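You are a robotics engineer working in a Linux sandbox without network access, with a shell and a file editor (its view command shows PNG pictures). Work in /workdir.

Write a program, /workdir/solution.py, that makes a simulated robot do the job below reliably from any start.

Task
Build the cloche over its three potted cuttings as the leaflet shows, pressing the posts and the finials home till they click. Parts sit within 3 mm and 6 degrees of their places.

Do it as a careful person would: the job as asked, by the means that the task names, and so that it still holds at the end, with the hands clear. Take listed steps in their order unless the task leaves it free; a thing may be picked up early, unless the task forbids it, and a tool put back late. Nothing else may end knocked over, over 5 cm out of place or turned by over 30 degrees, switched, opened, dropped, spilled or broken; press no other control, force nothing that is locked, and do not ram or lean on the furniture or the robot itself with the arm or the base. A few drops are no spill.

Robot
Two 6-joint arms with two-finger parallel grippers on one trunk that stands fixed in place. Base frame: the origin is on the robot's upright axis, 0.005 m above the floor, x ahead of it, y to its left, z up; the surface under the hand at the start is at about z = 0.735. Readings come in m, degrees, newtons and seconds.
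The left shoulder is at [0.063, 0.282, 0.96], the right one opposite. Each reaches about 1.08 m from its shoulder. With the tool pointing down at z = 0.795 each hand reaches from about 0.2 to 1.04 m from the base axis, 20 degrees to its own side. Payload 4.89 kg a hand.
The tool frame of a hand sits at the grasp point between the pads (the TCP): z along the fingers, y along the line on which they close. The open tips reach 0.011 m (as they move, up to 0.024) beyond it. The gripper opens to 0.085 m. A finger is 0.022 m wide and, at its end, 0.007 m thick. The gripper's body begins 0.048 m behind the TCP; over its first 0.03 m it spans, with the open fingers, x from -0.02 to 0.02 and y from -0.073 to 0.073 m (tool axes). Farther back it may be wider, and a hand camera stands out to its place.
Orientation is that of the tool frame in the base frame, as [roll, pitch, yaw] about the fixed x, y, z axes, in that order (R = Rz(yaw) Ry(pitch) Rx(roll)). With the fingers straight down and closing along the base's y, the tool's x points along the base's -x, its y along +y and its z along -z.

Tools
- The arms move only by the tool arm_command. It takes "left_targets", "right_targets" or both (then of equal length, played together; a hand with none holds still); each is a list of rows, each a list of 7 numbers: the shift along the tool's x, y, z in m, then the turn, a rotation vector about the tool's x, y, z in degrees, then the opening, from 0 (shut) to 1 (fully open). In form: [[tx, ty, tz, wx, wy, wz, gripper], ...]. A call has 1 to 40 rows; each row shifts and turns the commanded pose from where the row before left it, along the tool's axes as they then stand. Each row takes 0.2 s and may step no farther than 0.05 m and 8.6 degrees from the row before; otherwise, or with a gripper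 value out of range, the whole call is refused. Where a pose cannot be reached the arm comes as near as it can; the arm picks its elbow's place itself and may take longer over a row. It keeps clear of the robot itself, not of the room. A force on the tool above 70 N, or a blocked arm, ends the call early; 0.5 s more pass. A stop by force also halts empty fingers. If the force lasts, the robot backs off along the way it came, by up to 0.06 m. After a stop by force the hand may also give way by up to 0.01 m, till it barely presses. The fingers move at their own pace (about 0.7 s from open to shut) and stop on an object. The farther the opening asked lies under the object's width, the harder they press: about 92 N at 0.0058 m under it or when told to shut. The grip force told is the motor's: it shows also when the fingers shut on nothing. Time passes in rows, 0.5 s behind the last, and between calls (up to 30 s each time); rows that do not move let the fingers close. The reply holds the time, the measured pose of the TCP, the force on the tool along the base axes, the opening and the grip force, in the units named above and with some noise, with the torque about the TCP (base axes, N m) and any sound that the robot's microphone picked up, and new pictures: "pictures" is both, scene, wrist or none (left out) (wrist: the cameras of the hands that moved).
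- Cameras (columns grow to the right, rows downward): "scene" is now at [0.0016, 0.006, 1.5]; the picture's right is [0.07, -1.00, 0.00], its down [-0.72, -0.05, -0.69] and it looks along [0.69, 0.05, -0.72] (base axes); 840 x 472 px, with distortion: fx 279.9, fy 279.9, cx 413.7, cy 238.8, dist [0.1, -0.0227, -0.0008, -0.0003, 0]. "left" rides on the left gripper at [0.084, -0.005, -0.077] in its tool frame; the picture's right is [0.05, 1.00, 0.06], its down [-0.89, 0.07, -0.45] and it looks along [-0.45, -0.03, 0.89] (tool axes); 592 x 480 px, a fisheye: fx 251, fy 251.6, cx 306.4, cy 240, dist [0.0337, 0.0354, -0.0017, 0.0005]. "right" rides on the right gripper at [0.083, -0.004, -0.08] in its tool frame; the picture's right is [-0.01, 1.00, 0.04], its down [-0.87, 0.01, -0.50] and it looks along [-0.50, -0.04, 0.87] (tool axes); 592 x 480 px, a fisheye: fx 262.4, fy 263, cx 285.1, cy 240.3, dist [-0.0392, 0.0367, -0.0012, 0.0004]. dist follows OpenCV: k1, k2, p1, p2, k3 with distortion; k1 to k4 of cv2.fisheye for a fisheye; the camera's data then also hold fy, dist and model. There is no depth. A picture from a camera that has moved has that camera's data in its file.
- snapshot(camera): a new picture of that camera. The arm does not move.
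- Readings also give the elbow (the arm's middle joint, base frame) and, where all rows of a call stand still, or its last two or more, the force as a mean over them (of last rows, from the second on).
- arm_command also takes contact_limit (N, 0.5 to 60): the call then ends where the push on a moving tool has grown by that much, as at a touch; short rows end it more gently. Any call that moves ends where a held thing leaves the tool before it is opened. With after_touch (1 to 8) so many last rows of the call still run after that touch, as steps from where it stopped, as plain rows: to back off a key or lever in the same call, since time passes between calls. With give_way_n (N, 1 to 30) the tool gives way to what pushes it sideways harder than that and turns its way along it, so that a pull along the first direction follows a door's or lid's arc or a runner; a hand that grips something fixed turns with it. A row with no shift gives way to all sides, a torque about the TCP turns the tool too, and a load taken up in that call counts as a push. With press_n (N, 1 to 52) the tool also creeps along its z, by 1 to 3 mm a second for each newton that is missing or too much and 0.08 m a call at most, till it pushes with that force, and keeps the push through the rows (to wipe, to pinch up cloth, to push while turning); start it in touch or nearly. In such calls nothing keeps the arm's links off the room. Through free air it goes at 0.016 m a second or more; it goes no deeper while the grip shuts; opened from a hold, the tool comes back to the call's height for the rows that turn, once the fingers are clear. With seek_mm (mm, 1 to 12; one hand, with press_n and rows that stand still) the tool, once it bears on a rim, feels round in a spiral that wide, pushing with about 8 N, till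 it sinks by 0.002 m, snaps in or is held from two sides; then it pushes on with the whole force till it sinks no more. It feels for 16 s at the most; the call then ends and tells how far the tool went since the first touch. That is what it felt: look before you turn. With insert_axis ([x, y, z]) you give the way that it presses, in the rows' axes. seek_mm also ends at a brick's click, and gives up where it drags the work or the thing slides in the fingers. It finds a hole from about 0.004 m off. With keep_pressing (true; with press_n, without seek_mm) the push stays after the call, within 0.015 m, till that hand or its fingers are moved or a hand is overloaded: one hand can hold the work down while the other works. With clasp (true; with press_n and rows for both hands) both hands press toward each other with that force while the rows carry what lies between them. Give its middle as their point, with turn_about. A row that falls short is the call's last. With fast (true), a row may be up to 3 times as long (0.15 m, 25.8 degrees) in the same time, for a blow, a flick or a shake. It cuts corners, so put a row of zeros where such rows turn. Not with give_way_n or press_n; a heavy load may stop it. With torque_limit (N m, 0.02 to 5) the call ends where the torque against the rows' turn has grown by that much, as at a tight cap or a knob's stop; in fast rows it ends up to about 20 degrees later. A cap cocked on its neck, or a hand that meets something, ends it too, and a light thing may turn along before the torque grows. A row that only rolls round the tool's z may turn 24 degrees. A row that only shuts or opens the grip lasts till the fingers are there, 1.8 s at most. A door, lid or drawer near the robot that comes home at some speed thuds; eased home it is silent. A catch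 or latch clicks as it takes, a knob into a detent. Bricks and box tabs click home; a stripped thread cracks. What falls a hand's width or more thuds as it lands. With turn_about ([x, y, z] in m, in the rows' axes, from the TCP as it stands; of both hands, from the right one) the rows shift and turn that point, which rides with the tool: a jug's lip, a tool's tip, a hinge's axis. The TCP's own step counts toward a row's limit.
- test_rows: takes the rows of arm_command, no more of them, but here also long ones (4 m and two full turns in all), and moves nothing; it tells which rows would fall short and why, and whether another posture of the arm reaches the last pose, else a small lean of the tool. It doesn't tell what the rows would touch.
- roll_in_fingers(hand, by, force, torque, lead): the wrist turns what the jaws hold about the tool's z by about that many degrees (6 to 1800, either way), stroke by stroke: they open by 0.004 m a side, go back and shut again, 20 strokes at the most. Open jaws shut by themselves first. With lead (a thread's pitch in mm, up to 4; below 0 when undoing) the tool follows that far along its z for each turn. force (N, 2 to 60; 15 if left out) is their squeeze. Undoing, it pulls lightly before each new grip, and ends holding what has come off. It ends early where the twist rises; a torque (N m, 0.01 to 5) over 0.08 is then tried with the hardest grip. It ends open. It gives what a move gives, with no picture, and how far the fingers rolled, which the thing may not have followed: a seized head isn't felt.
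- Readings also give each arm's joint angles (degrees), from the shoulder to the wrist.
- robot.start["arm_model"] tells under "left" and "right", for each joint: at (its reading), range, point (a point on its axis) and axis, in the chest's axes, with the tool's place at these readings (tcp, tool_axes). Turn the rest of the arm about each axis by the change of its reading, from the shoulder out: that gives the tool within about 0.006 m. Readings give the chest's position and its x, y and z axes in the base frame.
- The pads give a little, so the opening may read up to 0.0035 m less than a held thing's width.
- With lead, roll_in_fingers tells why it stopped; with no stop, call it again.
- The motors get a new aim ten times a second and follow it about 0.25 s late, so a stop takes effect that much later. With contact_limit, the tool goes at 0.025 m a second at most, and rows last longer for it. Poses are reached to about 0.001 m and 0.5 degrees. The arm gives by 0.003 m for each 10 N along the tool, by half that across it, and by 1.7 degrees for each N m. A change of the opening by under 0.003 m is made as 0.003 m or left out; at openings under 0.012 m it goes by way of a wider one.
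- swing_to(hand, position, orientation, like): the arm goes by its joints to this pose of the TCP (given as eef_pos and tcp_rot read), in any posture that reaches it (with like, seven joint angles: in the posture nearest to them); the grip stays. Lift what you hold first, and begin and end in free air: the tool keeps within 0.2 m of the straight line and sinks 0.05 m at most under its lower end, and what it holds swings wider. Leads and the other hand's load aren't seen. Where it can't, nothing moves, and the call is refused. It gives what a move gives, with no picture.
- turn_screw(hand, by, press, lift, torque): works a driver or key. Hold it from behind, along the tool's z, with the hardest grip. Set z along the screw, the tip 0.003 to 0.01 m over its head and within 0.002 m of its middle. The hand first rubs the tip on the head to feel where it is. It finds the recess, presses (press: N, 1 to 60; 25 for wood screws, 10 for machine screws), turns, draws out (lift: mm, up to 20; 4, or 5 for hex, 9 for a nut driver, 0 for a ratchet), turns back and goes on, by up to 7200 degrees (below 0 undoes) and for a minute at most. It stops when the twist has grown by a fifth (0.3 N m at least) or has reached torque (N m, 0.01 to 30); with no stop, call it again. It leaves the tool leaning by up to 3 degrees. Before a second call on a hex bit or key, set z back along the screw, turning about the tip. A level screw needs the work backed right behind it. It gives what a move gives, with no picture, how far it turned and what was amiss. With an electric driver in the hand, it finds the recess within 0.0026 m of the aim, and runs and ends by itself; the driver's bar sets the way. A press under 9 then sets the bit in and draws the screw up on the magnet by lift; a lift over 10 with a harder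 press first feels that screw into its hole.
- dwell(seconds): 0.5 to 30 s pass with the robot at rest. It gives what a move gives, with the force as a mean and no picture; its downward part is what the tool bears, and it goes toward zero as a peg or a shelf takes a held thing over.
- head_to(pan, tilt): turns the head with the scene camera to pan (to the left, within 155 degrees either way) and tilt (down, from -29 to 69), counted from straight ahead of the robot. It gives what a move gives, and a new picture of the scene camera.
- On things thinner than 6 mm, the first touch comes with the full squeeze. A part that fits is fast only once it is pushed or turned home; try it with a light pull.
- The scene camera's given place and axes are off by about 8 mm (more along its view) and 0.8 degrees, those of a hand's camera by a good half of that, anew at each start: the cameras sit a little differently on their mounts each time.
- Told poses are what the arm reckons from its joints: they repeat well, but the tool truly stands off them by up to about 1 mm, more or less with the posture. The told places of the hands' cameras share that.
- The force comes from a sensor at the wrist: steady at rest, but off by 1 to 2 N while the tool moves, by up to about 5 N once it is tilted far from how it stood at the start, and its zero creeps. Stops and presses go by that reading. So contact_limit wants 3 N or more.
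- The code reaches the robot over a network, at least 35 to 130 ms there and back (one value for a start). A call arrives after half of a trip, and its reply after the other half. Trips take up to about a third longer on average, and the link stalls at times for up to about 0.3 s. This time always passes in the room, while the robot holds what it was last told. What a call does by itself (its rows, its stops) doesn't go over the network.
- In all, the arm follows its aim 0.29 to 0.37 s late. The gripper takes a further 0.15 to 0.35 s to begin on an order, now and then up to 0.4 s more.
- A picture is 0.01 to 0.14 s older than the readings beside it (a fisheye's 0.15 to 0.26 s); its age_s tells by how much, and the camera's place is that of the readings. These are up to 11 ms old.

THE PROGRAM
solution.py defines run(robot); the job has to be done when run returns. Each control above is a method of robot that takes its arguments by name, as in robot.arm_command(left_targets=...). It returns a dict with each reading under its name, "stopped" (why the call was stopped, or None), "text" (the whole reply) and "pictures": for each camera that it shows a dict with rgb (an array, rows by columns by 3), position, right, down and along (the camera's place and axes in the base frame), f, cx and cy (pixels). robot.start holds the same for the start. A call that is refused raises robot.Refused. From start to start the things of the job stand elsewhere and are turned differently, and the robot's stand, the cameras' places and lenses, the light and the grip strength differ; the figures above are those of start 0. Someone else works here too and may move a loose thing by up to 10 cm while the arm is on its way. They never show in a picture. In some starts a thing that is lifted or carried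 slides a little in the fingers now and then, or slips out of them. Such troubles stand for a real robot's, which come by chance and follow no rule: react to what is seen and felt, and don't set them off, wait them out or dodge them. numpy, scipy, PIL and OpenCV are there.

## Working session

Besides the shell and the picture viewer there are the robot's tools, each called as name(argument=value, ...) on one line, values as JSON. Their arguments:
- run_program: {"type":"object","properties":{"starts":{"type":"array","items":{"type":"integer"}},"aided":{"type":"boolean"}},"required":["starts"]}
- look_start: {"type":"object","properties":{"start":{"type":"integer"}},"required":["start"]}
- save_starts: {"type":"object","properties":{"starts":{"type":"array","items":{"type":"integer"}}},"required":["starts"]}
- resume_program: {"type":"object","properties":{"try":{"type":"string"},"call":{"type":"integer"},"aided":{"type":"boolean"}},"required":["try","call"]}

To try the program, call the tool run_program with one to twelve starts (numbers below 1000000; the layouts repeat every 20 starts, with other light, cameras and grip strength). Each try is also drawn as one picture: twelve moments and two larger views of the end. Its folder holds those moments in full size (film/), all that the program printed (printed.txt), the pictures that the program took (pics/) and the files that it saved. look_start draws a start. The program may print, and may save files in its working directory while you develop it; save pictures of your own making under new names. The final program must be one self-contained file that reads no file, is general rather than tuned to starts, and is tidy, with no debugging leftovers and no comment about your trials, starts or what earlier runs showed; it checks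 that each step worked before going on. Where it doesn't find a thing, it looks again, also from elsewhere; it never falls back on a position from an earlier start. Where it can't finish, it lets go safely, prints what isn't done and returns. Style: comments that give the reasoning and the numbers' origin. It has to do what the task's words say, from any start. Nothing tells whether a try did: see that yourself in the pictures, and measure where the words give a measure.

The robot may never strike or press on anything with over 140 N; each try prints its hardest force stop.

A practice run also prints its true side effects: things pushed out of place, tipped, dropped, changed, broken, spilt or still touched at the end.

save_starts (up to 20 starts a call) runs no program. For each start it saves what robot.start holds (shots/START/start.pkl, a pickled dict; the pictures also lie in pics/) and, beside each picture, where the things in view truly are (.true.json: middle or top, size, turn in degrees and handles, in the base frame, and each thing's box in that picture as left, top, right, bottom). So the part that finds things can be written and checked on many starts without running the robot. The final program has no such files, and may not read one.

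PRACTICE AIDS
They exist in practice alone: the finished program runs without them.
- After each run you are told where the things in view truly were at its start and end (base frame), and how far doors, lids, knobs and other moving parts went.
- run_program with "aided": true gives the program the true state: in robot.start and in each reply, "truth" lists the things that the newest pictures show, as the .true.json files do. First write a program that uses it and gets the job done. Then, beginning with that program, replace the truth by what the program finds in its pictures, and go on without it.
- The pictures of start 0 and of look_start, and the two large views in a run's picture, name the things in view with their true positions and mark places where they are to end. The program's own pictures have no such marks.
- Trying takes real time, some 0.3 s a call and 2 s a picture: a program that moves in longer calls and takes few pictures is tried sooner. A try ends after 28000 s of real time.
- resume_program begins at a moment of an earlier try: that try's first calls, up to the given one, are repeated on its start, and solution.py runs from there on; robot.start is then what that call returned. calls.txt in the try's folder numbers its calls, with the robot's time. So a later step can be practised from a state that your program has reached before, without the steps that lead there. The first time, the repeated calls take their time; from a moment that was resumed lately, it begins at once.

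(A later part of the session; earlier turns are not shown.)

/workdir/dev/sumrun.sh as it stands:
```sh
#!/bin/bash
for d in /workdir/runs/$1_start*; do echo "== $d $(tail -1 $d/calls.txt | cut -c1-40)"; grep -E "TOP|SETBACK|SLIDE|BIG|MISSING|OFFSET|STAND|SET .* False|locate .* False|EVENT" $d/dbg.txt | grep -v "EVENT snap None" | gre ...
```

run_program(starts=[51,53,55,56,57,58,23,40], aided=true)

```text
start 51: the program ran to its end; ended at 1157 s after 595 calls; force stops 0; side effects: none; picture: runs/019_start51/film.png
truly, at the start (base frame, m): cloche base middle [0.584, 0.264, 0.758], turned -83.0 degrees; potted coleus cutting middle [0.453, 0.273, 0.787], turned 153.0 degrees; potted coleus cutting middle [0.766, 0.118, 0.787], turned -9.0 degrees; potted coleus cutting middle [0.482, 0.207, 0.787], turned 28.0 degrees; short acrylic pane middle [0.796, -0.039, 0.803], turned 14.0 degrees; short acrylic pane middle [0.788, -0.006, 0.803], turned -166.0 degrees; long acrylic pane middle [0.785, 0.028, 0.803], turned -166.0 degrees; long acrylic pane middle [0.772, 0.059, 0.803], turned -166.0 degrees; cloche top frame middle [0.61, 0.016, 0.752], turned 87.0 degrees; cloche roof middle [0.662, 0.478, 0.783], turned -111.0 degrees; grooved post middle [0.435, 0.554, 0.816], turned -150.0 degrees; grooved post middle [0.446, 0.509, 0.816], turned -176.0 degrees; grooved post middle [0.458, 0.463, 0.816], turned 63.0 degrees; grooved post middle [0.469, 0.418, 0.816], turned -81.0 degrees; brass finial middle [0.679, -0.131, 0.753], turned 76.0 degrees; brass finial middle [0.63, -0.18, 0.753], turned 42.0 degrees
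truly, at the end (base frame, m): cloche base middle [0.583, 0.264, 0.758], turned -83.0 degrees; potted coleus cutting middle [0.589, 0.216, 0.794], turned -110.0 degrees; potted coleus cutting middle [0.577, 0.313, 0.794], turned 133.0 degrees; potted coleus cutting middle [0.583, 0.264, 0.794], turned -55.0 degrees; short acrylic pane middle [0.573, 0.348, 0.82], turned 7.0 degrees; short acrylic pane middle [0.593, 0.181, 0.82], turned -173.0 degrees; long acrylic pane middle [0.527, 0.257, 0.82], turned 97.0 degrees; long acrylic pane middle [0.638, 0.271, 0.82], turned 97.0 degrees; cloche top frame middle [0.583, 0.264, 0.879], turned 97.0 degrees; cloche roof middle [0.583, 0.263, 0.917], turned 97.0 degrees; grooved post middle [0.629, 0.354, 0.819], turned 97.0 degrees; grooved post middle [0.538, 0.174, 0.819], turned 97.0 degrees; grooved post middle [0.649, 0.187, 0.819], turned 7.0 degrees; grooved post middle [0.517, 0.341, 0.819], turned -173.0 degrees; brass finial middle [0.573, 0.337, 0.95], turned -79.0 degrees; brass finial middle [0.592, 0.189, 0.95], turned -65.0 degrees
Setback: the right arm was stopped: stopped in row 25 (right hand): the held thing left the tool; the commanded pose is now the measured one.
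Setback: it is unclear how the finial lies.
Setback: it is unclear how the finial lies.
Setback: no hand can take the finial to its place.
The cloche is built.

start 53: the program ran to its end; ended at 1160 s after 615 calls; force stops 0; side effects: none; picture: runs/019_start53/film.png
truly, at the start (base frame, m): cloche base middle [0.701, 0.086, 0.748], turned -99.0 degrees; potted coleus cutting middle [0.571, 0.164, 0.778], turned 20.0 degrees; potted coleus cutting middle [0.58, 0.053, 0.778], turned -93.0 degrees; potted coleus cutting middle [0.839, 0.129, 0.778], turned -85.0 degrees; short acrylic pane middle [0.752, -0.216, 0.795], turned 104.0 degrees; short acrylic pane middle [0.786, -0.207, 0.795], turned 104.0 degrees; long acrylic pane middle [0.819, -0.199, 0.795], turned 104.0 degrees; long acrylic pane middle [0.853, -0.191, 0.795], turned 104.0 degrees; cloche top frame middle [0.618, -0.144, 0.743], turned -85.0 degrees; cloche roof middle [0.828, 0.307, 0.775], turned -120.0 degrees; grooved post middle [0.611, 0.427, 0.809], turned -23.0 degrees; grooved post middle [0.621, 0.38, 0.809], turned -20.0 degrees; grooved post middle [0.631, 0.333, 0.809], turned -121.0 degrees; grooved post middle [0.641, 0.286, 0.809], turned 145.0 degrees; brass finial middle [0.547, -0.019, 0.744], turned 20.0 degrees; brass finial middle [0.791, -0.363, 0.744], turned 33.0 degrees
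truly, at the end (base frame, m): cloche base middle [0.701, 0.085, 0.748], turned -99.0 degrees; potted coleus cutting middle [0.694, 0.036, 0.786], turned -18.0 degrees; potted coleus cutting middle [0.702, 0.085, 0.786], turned -12.0 degrees; potted coleus cutting middle [0.708, 0.135, 0.786], turned 11.0 degrees; short acrylic pane middle [0.688, 0.0, 0.813], turned 171.0 degrees; short acrylic pane middle [0.713, 0.171, 0.813], turned 171.0 degrees; long acrylic pane middle [0.644, 0.093, 0.813], turned -99.0 degrees; long acrylic pane middle [0.757, 0.076, 0.813], turned -98.0 degrees; cloche top frame middle [0.7, 0.085, 0.873], turned -99.0 degrees; cloche roof middle [0.7, 0.085, 0.912], turned 82.0 degrees; grooved post middle [0.631, 0.009, 0.812], turned -99.0 degrees; grooved post middle [0.657, 0.179, 0.812], turned -99.0 degrees; grooved post middle [0.77, 0.162, 0.812], turned 172.0 degrees; grooved post middle [0.745, -0.008, 0.812], turned 171.0 degrees; brass finial middle [0.71, 0.161, 0.946], turned -111.0 degrees; brass finial middle [0.689, 0.009, 0.946], turned -107.0 degrees
Setback: it is unclear how the finial lies.
Setback: it is unclear how the finial lies.
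Setback: the finial does not come down on the table.
The cloche is built.

start 55: the program ran to its end; ended at 958 s after 516 calls; force stops 0; side effects: none; picture: runs/019_start55/film.png
truly, at the start (base frame, m): cloche base middle [0.844, -0.03, 0.756], turned 10.0 degrees; potted coleus cutting middle [0.665, 0.339, 0.785], turned -70.0 degrees; potted coleus cutting middle [0.672, -0.071, 0.785], turned 162.0 degrees; potted coleus cutting middle [0.603, -0.138, 0.785], turned -76.0 degrees; short acrylic pane middle [0.828, -0.25, 0.802], turned 62.0 degrees; short acrylic pane middle [0.859, -0.266, 0.802], turned 62.0 degrees; long acrylic pane middle [0.889, -0.282, 0.802], turned -117.0 degrees; long acrylic pane middle [0.92, -0.298, 0.802], turned 62.0 degrees; cloche top frame middle [0.663, -0.297, 0.75], turned -110.0 degrees; cloche roof middle [0.908, 0.22, 0.782], turned 120.0 degrees; grooved post middle [0.678, 0.244, 0.816], turned -126.0 degrees; grooved post middle [0.688, 0.198, 0.816], turned 122.0 degrees; grooved post middle [0.697, 0.151, 0.816], turned 105.0 degrees; grooved post middle [0.706, 0.104, 0.816], turned 100.0 degrees; brass finial middle [0.651, -0.483, 0.751], turned -99.0 degrees; brass finial middle [0.57, -0.481, 0.751], turned 178.0 degrees
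truly, at the end (base frame, m): cloche base middle [0.731, -0.068, 0.756], turned 10.0 degrees; potted coleus cutting middle [0.78, -0.059, 0.793], turned -59.0 degrees; potted coleus cutting middle [0.683, -0.076, 0.793], turned 171.0 degrees; potted coleus cutting middle [0.732, -0.069, 0.793], turned -158.0 degrees; short acrylic pane middle [0.647, -0.083, 0.82], turned 100.0 degrees; short acrylic pane middle [0.816, -0.052, 0.82], turned 100.0 degrees; long acrylic pane middle [0.742, -0.124, 0.82], turned -170.0 degrees; long acrylic pane middle [0.722, -0.011, 0.82], turned 10.0 degrees; cloche top frame middle [0.732, -0.067, 0.88], turned -170.0 degrees; cloche roof middle [0.732, -0.066, 0.918], turned -170.0 degrees; grooved post middle [0.826, -0.109, 0.819], turned -170.0 degrees; grooved post middle [0.806, 0.004, 0.819], turned 100.0 degrees; grooved post middle [0.657, -0.14, 0.819], turned -170.0 degrees; grooved post middle [0.637, -0.027, 0.819], turned 10.0 degrees; brass finial middle [0.807, -0.052, 0.953], turned -56.0 degrees; brass finial middle [0.657, -0.08, 0.953], turned -170.0 degrees
Setback: the right arm was stopped: stopped in row 5 (right hand): the held thing left the tool; the commanded pose is now the measured one.
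The cloche is built.

start 56: the program ran to its end; ended at 796 s after 429 calls; force stops 0; side effects: none; picture: runs/019_start56/film.png
truly, at the start (base frame, m): cloche base middle [0.793, 0.09, 0.745], turned -75.0 degrees; potted coleus cutting middle [0.641, 0.138, 0.775], turned -178.0 degrees; potted coleus cutting middle [0.887, -0.068, 0.775], turned -8.0 degrees; potted coleus cutting middle [0.624, 0.027, 0.775], turned -41.0 degrees; short acrylic pane middle [0.848, 0.332, 0.791], turned 93.0 degrees; short acrylic pane middle [0.882, 0.334, 0.791], turned 93.0 degrees; long acrylic pane middle [0.916, 0.336, 0.791], turned 93.0 degrees; long acrylic pane middle [0.95, 0.338, 0.791], turned 93.0 degrees; cloche top frame middle [0.673, -0.185, 0.739], turned -98.0 degrees; cloche roof middle [0.882, -0.226, 0.771], turned 105.0 degrees; grooved post middle [0.731, 0.46, 0.805], turned 29.0 degrees; grooved post middle [0.737, 0.413, 0.805], turned 86.0 degrees; grooved post middle [0.742, 0.366, 0.805], turned 17.0 degrees; grooved post middle [0.747, 0.319, 0.805], turned -152.0 degrees; brass finial middle [0.737, -0.33, 0.74], turned -137.0 degrees; brass finial middle [0.677, -0.318, 0.74], turned -82.0 degrees
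truly, at the end (base frame, m): cloche base middle [0.736, 0.072, 0.745], turned -74.0 degrees; potted coleus cutting middle [0.723, 0.119, 0.782], turned 153.0 degrees; potted coleus cutting middle [0.736, 0.072, 0.782], turned 68.0 degrees; potted coleus cutting middle [0.751, 0.024, 0.782], turned -70.0 degrees; short acrylic pane middle [0.713, 0.154, 0.809], turned 16.0 degrees; short acrylic pane middle [0.76, -0.01, 0.809], turned 16.0 degrees; long acrylic pane middle [0.681, 0.056, 0.809], turned -74.0 degrees; long acrylic pane middle [0.791, 0.087, 0.809], turned 106.0 degrees; cloche top frame middle [0.736, 0.072, 0.868], turned -74.0 degrees; cloche roof middle [0.735, 0.072, 0.907], turned -73.0 degrees; grooved post middle [0.705, -0.026, 0.808], turned 17.0 degrees; grooved post middle [0.658, 0.139, 0.808], turned 16.0 degrees; grooved post middle [0.767, 0.17, 0.808], turned 107.0 degrees; grooved post middle [0.814, 0.006, 0.808], turned -163.0 degrees; brass finial middle [0.757, 0.0, 0.941], turned 114.0 degrees; brass finial middle [0.713, 0.145, 0.941], turned -72.0 degrees
The cloche is built.

start 57: the program ran to its end; ended at 785 s after 431 calls; force stops 0; side effects: none; picture: runs/019_start57/film.png
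truly, at the start (base frame, m): cloche base middle [0.705, 0.046, 0.743], turned -81.0 degrees; potted coleus cutting middle [0.815, 0.068, 0.773], turned -147.0 degrees; potted coleus cutting middle [0.556, 0.102, 0.773], turned -94.0 degrees; potted coleus cutting middle [0.541, -0.065, 0.773], turned 29.0 degrees; short acrylic pane middle [0.775, 0.223, 0.789], turned 83.0 degrees; short acrylic pane middle [0.808, 0.218, 0.789], turned 83.0 degrees; long acrylic pane middle [0.842, 0.214, 0.789], turned 83.0 degrees; long acrylic pane middle [0.875, 0.21, 0.789], turned 83.0 degrees; cloche top frame middle [0.588, -0.223, 0.738], turned -95.0 degrees; cloche roof middle [0.757, -0.271, 0.769], turned 70.0 degrees; grooved post middle [0.659, 0.412, 0.802], turned 129.0 degrees; grooved post middle [0.647, 0.366, 0.802], turned 29.0 degrees; grooved post middle [0.636, 0.321, 0.802], turned -68.0 degrees; grooved post middle [0.624, 0.275, 0.802], turned -160.0 degrees; brass finial middle [0.7, -0.401, 0.739], turned 172.0 degrees; brass finial middle [0.549, -0.361, 0.739], turned 89.0 degrees
truly, at the end (base frame, m): cloche base middle [0.705, 0.046, 0.743], turned -81.0 degrees; potted coleus cutting middle [0.698, 0.094, 0.78], turned 87.0 degrees; potted coleus cutting middle [0.706, 0.045, 0.78], turned 170.0 degrees; potted coleus cutting middle [0.713, -0.003, 0.78], turned -127.0 degrees; short acrylic pane middle [0.718, -0.038, 0.806], turned 9.0 degrees; short acrylic pane middle [0.692, 0.129, 0.806], turned 9.0 degrees; long acrylic pane middle [0.65, 0.037, 0.806], turned -81.0 degrees; long acrylic pane middle [0.76, 0.055, 0.806], turned -81.0 degrees; cloche top frame middle [0.705, 0.046, 0.865], turned -81.0 degrees; cloche roof middle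 [0.706, 0.047, 0.903], turned 99.0 degrees; grooved post middle [0.636, 0.12, 0.805], turned 99.0 degrees; grooved post middle [0.663, -0.046, 0.805], turned 9.0 degrees; grooved post middle [0.774, -0.029, 0.805], turned 8.0 degrees; grooved post middle [0.748, 0.138, 0.805], turned 98.0 degrees; brass finial middle [0.694, 0.121, 0.937], turned 98.0 degrees; brass finial middle [0.717, -0.027, 0.937], turned 98.0 degrees
The cloche is built.

start 58: the program ran to its end; ended at 870 s after 487 calls; force stops 0; side effects: none; picture: runs/019_start58/film.png
truly, at the start (base frame, m): cloche base middle [0.823, 0.023, 0.746], turned -104.0 degrees; potted coleus cutting middle [0.655, 0.103, 0.777], turned -109.0 degrees; potted coleus cutting middle [0.663, 0.04, 0.777], turned -133.0 degrees; potted coleus cutting middle [0.601, -0.055, 0.777], turned -72.0 degrees; short acrylic pane middle [0.765, 0.23, 0.794], turned 99.0 degrees; short acrylic pane middle [0.799, 0.235, 0.794], turned 99.0 degrees; long acrylic pane middle [0.834, 0.24, 0.794], turned 99.0 degrees; long acrylic pane middle [0.868, 0.245, 0.794], turned 99.0 degrees; cloche top frame middle [0.66, -0.229, 0.741], turned -104.0 degrees; cloche roof middle [0.905, -0.323, 0.773], turned -56.0 degrees; grooved post middle [0.659, 0.357, 0.807], turned 140.0 degrees; grooved post middle [0.657, 0.309, 0.807], turned -27.0 degrees; grooved post middle [0.655, 0.26, 0.807], turned -110.0 degrees; grooved post middle [0.654, 0.212, 0.807], turned -15.0 degrees; brass finial middle [0.709, -0.427, 0.742], turned -121.0 degrees; brass finial middle [0.586, -0.418, 0.742], turned 68.0 degrees
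truly, at the end (base frame, m): cloche base middle [0.745, 0.044, 0.746], turned -103.0 degrees; potted coleus cutting middle [0.745, 0.044, 0.784], turned -77.0 degrees; potted coleus cutting middle [0.734, -0.006, 0.784], turned 139.0 degrees; potted coleus cutting middle [0.756, 0.093, 0.784], turned -100.0 degrees; short acrylic pane middle [0.764, 0.129, 0.811], turned 167.0 degrees; short acrylic pane middle [0.725, -0.04, 0.811], turned 167.0 degrees; long acrylic pane middle [0.801, 0.031, 0.811], turned 77.0 degrees; long acrylic pane middle [0.689, 0.057, 0.811], turned 77.0 degrees; cloche top frame middle [0.744, 0.044, 0.872], turned -103.0 degrees; cloche roof middle [0.743, 0.045, 0.911], turned 77.0 degrees; grooved post middle [0.782, -0.054, 0.81], turned 77.0 degrees; grooved post middle [0.821, 0.115, 0.81], turned -13.0 degrees; grooved post middle [0.669, -0.028, 0.81], turned 167.0 degrees; grooved post middle [0.708, 0.141, 0.81], turned -13.0 degrees; brass finial middle [0.726, -0.031, 0.946], turned 77.0 degrees; brass finial middle [0.76, 0.12, 0.946], turned 77.0 degrees
The cloche is built.

start 23: the program ran to its end; ended at 945 s after 507 calls; force stops 0; side effects: none; picture: runs/019_start23/film.png
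truly, at the start (base frame, m): cloche base middle [0.702, 0.115, 0.749], turned -87.0 degrees; potted coleus cutting middle [0.513, 0.02, 0.779], turned -155.0 degrees; potted coleus cutting middle [0.485, 0.122, 0.779], turned -5.0 degrees; potted coleus cutting middle [0.491, -0.345, 0.779], turned 63.0 degrees; short acrylic pane middle [0.562, 0.32, 0.797], turned 118.0 degrees; short acrylic pane middle [0.593, 0.337, 0.797], turned 118.0 degrees; long acrylic pane middle [0.624, 0.354, 0.797], turned 118.0 degrees; long acrylic pane middle [0.655, 0.37, 0.797], turned 118.0 degrees; cloche top frame middle [0.535, -0.168, 0.743], turned -92.0 degrees; cloche roof middle [0.706, -0.213, 0.776], turned -106.0 degrees; grooved post middle [0.419, 0.384, 0.81], turned -47.0 degrees; grooved post middle [0.429, 0.336, 0.81], turned -134.0 degrees; grooved post middle [0.439, 0.288, 0.81], turned 82.0 degrees; grooved post middle [0.449, 0.24, 0.81], turned -116.0 degrees; brass finial middle [0.437, -0.21, 0.744], turned -108.0 degrees; brass finial middle [0.587, -0.323, 0.744], turned -16.0 degrees
truly, at the end (base frame, m): cloche base middle [0.703, 0.115, 0.749], turned -87.0 degrees; potted coleus cutting middle [0.7, 0.166, 0.787], turned 103.0 degrees; potted coleus cutting middle [0.703, 0.115, 0.787], turned -76.0 degrees; potted coleus cutting middle [0.706, 0.065, 0.787], turned 95.0 degrees; short acrylic pane middle [0.708, 0.028, 0.814], turned -177.0 degrees; short acrylic pane middle [0.698, 0.203, 0.814], turned -177.0 degrees; long acrylic pane middle [0.644, 0.112, 0.814], turned 93.0 degrees; long acrylic pane middle [0.762, 0.118, 0.814], turned 93.0 degrees; cloche top frame middle [0.703, 0.116, 0.876], turned 93.0 degrees; cloche roof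 middle [0.703, 0.116, 0.916], turned -87.0 degrees; grooved post middle [0.757, 0.206, 0.813], turned 3.0 degrees; grooved post middle [0.766, 0.031, 0.813], turned -177.0 degrees; grooved post middle [0.639, 0.2, 0.813], turned 3.0 degrees; grooved post middle [0.649, 0.024, 0.813], turned -177.0 degrees; brass finial middle [0.437, -0.21, 0.744], turned -108.0 degrees; brass finial middle [0.699, 0.195, 0.951], turned -91.0 degrees
Setback: the fingers met something on their way to the finial.
Setback: the fingers met something on their way to the finial.
Setback: the fingers met something on their way to the finial.
Setback: the fingers met something on their way to the finial.
Setback: the fingers met something on their way to the finial.
Setback: no hand can take the finial to its place.
Giving up: no hand can take the finial to its place.
Not built in: finial.

start 40: the program ran to its end; ended at 785 s after 434 calls; force stops 0; side effects: none; picture: runs/019_start40/film.png
truly, at the start (base frame, m): cloche base middle [0.727, 0.09, 0.747], turned -74.0 degrees; potted coleus cutting middle [0.866, 0.036, 0.776], turned -39.0 degrees; potted coleus cutting middle [0.569, 0.085, 0.776], turned -111.0 degrees; potted coleus cutting middle [0.865, -0.049, 0.776], turned -126.0 degrees; short acrylic pane middle [0.693, 0.383, 0.793], turned 55.0 degrees; short acrylic pane middle [0.72, 0.364, 0.793], turned 55.0 degrees; long acrylic pane middle [0.748, 0.345, 0.793], turned 55.0 degrees; long acrylic pane middle [0.775, 0.326, 0.793], turned 55.0 degrees; cloche top frame middle [0.685, -0.192, 0.742], turned -68.0 degrees; cloche roof middle [0.952, -0.165, 0.773], turned -172.0 degrees; grooved post middle [0.602, 0.443, 0.806],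 turned 163.0 degrees; grooved post middle [0.596, 0.396, 0.806], turned 167.0 degrees; grooved post middle [0.589, 0.35, 0.806], turned -126.0 degrees; grooved post middle [0.582, 0.304, 0.806], turned 105.0 degrees; brass finial middle [0.557, -0.197, 0.742], turned -154.0 degrees; brass finial middle [0.777, -0.431, 0.742], turned -10.0 degrees
truly, at the end (base frame, m): cloche base middle [0.726, 0.09, 0.747], turned -74.0 degrees; potted coleus cutting middle [0.714, 0.137, 0.784], turned -129.0 degrees; potted coleus cutting middle [0.739, 0.044, 0.784], turned -141.0 degrees; potted coleus cutting middle [0.727, 0.09, 0.784], turned -95.0 degrees; short acrylic pane middle [0.749, 0.009, 0.81], turned 16.0 degrees; short acrylic pane middle [0.704, 0.171, 0.81], turned 16.0 degrees; long acrylic pane middle [0.779, 0.105, 0.81], turned -74.0 degrees; long acrylic pane middle [0.672, 0.075, 0.81], turned -74.0 degrees; cloche top frame middle [0.726, 0.091, 0.869], turned 106.0 degrees; cloche roof middle [0.726, 0.091, 0.906], turned -74.0 degrees; grooved post middle [0.695, -0.006, 0.809], turned 105.0 degrees; grooved post middle [0.649, 0.156, 0.809], turned 106.0 degrees; grooved post middle [0.802, 0.025, 0.809], turned -164.0 degrees; grooved post middle [0.757, 0.186, 0.809], turned -165.0 degrees; brass finial middle [0.706, 0.163, 0.94], turned -68.0 degrees; brass finial middle [0.747, 0.02, 0.94], turned 118.0 degrees
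The cloche is built.
```

```bash
cd /workdir && dev/sumrun.sh 019
```

```text
== /workdir/runs/019_start23 507 945.3 s arm_command
 180 SLIDE post 0.65 [-0.  -0.  -3.2] err [-0.1  0.   0.4] yaw 0.0 tilt 0
 383 SETBACK the fingers met something on their way to the finial
 408 SETBACK the fingers met something on their way to the finial
 433 SETBACK the fingers met something on their way to the finial
 458 SETBACK the fingers met something on their way to the finial
 483 SETBACK the fingers met something on their way to the finial
 504 SETBACK no hand can take the finial to its place
wiggles: 0 bears: 0 snaps: 5
Not built in: finial.
== /workdir/runs/019_start40 434 785.0 s arm_command
wiggles: 0 bears: 0 snaps: 6
The cloche is built.
== /workdir/runs/019_start51 595 1156.7 s arm_command
 234 SLIDE short pane 0.53 [-0.   0.  -4.9] err [ 0.5 -0.1 -1.7] yaw -0.3 tilt 1
 290 SLIDE long pane 0.55 [ 0.   0.  -3.9] err [ 0.4 -1.3 -3.5] yaw -0.1 tilt 2 BIG
 382 EVENT thud stopped in row 25 (right hand): the held thing left the tool; the commanded pose is now the measured one
 382 SETBACK the right arm was stopped: stopped in row 25 (right hand): the held thing left the tool; the commanded pose is now th
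 454 locate finial True 0.53 moved [12.3  4.1] err [ 2.9 -0.  -1.8] yaw 23.0 tilt 90 BIG
 460 locate finial True 0.58 moved [8.1 4.1] err [ 4.7  1.3 -1.8] yaw 23.0 tilt 90 BIG
 460 SETBACK it is unclear how the finial lies
 482 locate finial True 0.53 moved [8.5 3.3] err [ 5.5  1.1 -1.8] yaw 23.0 tilt 90 BIG
 488 locate finial True 0.56 moved [8.  4.3] err [ 5.1  1.2 -1.8] yaw 23.0 tilt 90 BIG
 488 SETBACK it is unclear how the finial lies
 510 SETBACK no hand can take the finial to its place
wiggles: 7 bears: 8 snaps: 6
The cloche is built.
== /workdir/runs/019_start53 615 1160.0 s arm_command
 103 locate finial True 0.52 moved [9.6 2.2] err [ 5.  -1.5  1.7] yaw 20.0 tilt 90 BIG
 105 locate finial True 0.64 moved [ 8.4 -0.7] err [11.5  0.3  2. ] yaw 16.0 tilt 90 BIG
 107 SETBACK it is unclear how the finial lies
 129 locate finial True 0.53 moved [9.7 1.9] err [ 5.6 -1.   1.7] yaw 20.0 tilt 90 BIG
 133 locate finial True 0.5 moved [9.6 2.2] err [ 5.5 -1.6  1.7] yaw 20.0 tilt 90 BIG
 133 SETBACK it is unclear how the finial lies
 155 locate finial True 0.48 moved [10.4  1.1] err [ 5.6 -0.6  1.7] yaw 20.0 tilt 90 BIG
 157 locate finial True 0.6 moved [ 0.8 -0.1] err [ 4.8 -0.4  1.7] yaw 20.0 tilt 90 BIG
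 167 held finial 0.37 [0. 0. 0.] err [ 2.8 -5.8 -3.8] yaw -0.3 tilt 178 BIG
 184 held finial 0.41 [-0. -0. -0.] err [ 3.4 -5.9 -3.9] yaw 0.1 tilt 179 BIG
 191 SETBACK the finial does not come down on the table
 229 SLIDE post 0.65 [  0.   -0.  -10.9] err [-0.3 -0.   1.3] yaw -0.4 tilt 0
 357 held short pane 0.57 [0. 0. 0.] err [ 0.7  0.3 -3.3] yaw -0.4 tilt 1 BIG
 497 locate finial True 0.66 moved [17.1  5.6] err [10.7  3.2  2. ] yaw 16.6 tilt 90 BIG
 499 locate finial True 0.66 moved [0.2 0.3] err [10.5  2.9  2. ] yaw 16.1 tilt 90 BIG
wiggles: 9 bears: 10 snaps: 6
The cloche is built.
== /workdir/runs/019_start55 516 957.7 s arm_command
 125 OFFSET [-120.  -40.] [0. 0. 0.]
 415 TOP True 15.2
 444 EVENT None stopped in row 5 (right hand): the held thing left the tool; the commanded pose is now the measured one
 444 SETBACK the right arm was stopped: stopped in row 5 (right hand): the held thing left the tool; the commanded pose is now the
wiggles: 2 bears: 2 snaps: 6
The cloche is built.
== /workdir/runs/019_start56 429 795.7 s arm_command
 127 OFFSET [-60. -20.] [0. 0. 0.]
wiggles: 0 bears: 0 snaps: 6
The cloche is built.
== /workdir/runs/019_start57 431 784.7 s arm_command
 382 SET finial True 0.63 err [-1.  -0.1  3.2] yaw -0.5 tilt 0 BIG
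 428 SET finial True 0.59 err [-0.6 -0.7  3.2] yaw -0.4 tilt 0 BIG
wiggles: 0 bears: 0 snaps: 6
The cloche is built.
== /workdir/runs/019_start58 487 870.4 s arm_command
  43 stock finial MISSING
 145 OFFSET [-80.  20.] [0. 0. 0.]
 267 held short pane 0.39 [0. 0. 0.] err [ 0.   0.2 -4.4] yaw 0.1 tilt 0 BIG
 328 held long pane 0.31 [ 0. -0.  0.] err [-0.5  0.2 -6.5] yaw 0.1 tilt 0 BIG
 338 held long pane 0.31 [-0. -0.  0.] err [-0.5  0.3 -6.4] yaw 0.0 tilt 0 BIG
wiggles: 5 bears: 6 snaps: 6
The cloche is built.
```

```bash
cd /workdir && ls && wc -l src/*.py dev/*.py && cat mk.sh && ls runs | tail -20
```

```text
__pycache__
dev
mk.sh
pics
runs
shots
solution.py
src
start0
sum.py
   261 src/a_motion.py
   236 src/b_model.py
   151 src/c_find.py
   240 src/c_vision.py
   177 src/c_world.py
   534 src/d_job.py
    12 dev/ba.py
    49 dev/ba2.py
    54 dev/debug.py
    68 dev/dims.py
    26 dev/e1.py
    18 dev/e2.py
    52 dev/e3.py
    28 dev/e4.py
    30 dev/e5.py
    66 dev/lib0.py
     5 dev/m2.py
    37 dev/meas.py
    20 dev/mkres.py
    12 dev/mont.py
    30 dev/reach.py
    19 dev/rl.py
     8 dev/showlog.py
    25 dev/t_brass.py
    10 dev/t_cal.py
    17 dev/t_col.py
    14 dev/t_dir.py
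    14 dev/t_fin.py
    20 dev/t_fin2.py
    36 dev/t_fit.py
    15 dev/t_map.py
    13 dev/t_ov.py
    19 dev/t_pin.py
    39 dev/t_plan.py
    17 dev/t_prof.py
     6 dev/t_show.py
    15 dev/t_slide.py
     7 dev/t_stock.py
    15 dev/t_top.py
     6 dev/t_x.py
    89 dev/truthworld.py
    35 dev/vis.py
  2545 total
#!/bin/bash
cd /workdir
cat src/a_motion.py src/b_model.py src/c_vision.py src/c_find.py src/c_world.py src/d_job.py > /tmp/all.py
if [ "$1" = debug ]; then cat /tmp/all.py dev/debug.py > solution.py; else grep -v '^ *dbg(' /tmp/all.py > solution.py; fi
python -m py_compile solution.py && wc -l solution.py
015_start26
015_start27
015_start28
015_start30
016_start27
017_start14
017_start22
017_start25
017_start27
017_start32
017_start39
018_start22
019_start23
019_start40
019_start51
019_start53
019_start55
019_start56
019_start57
019_start58
```

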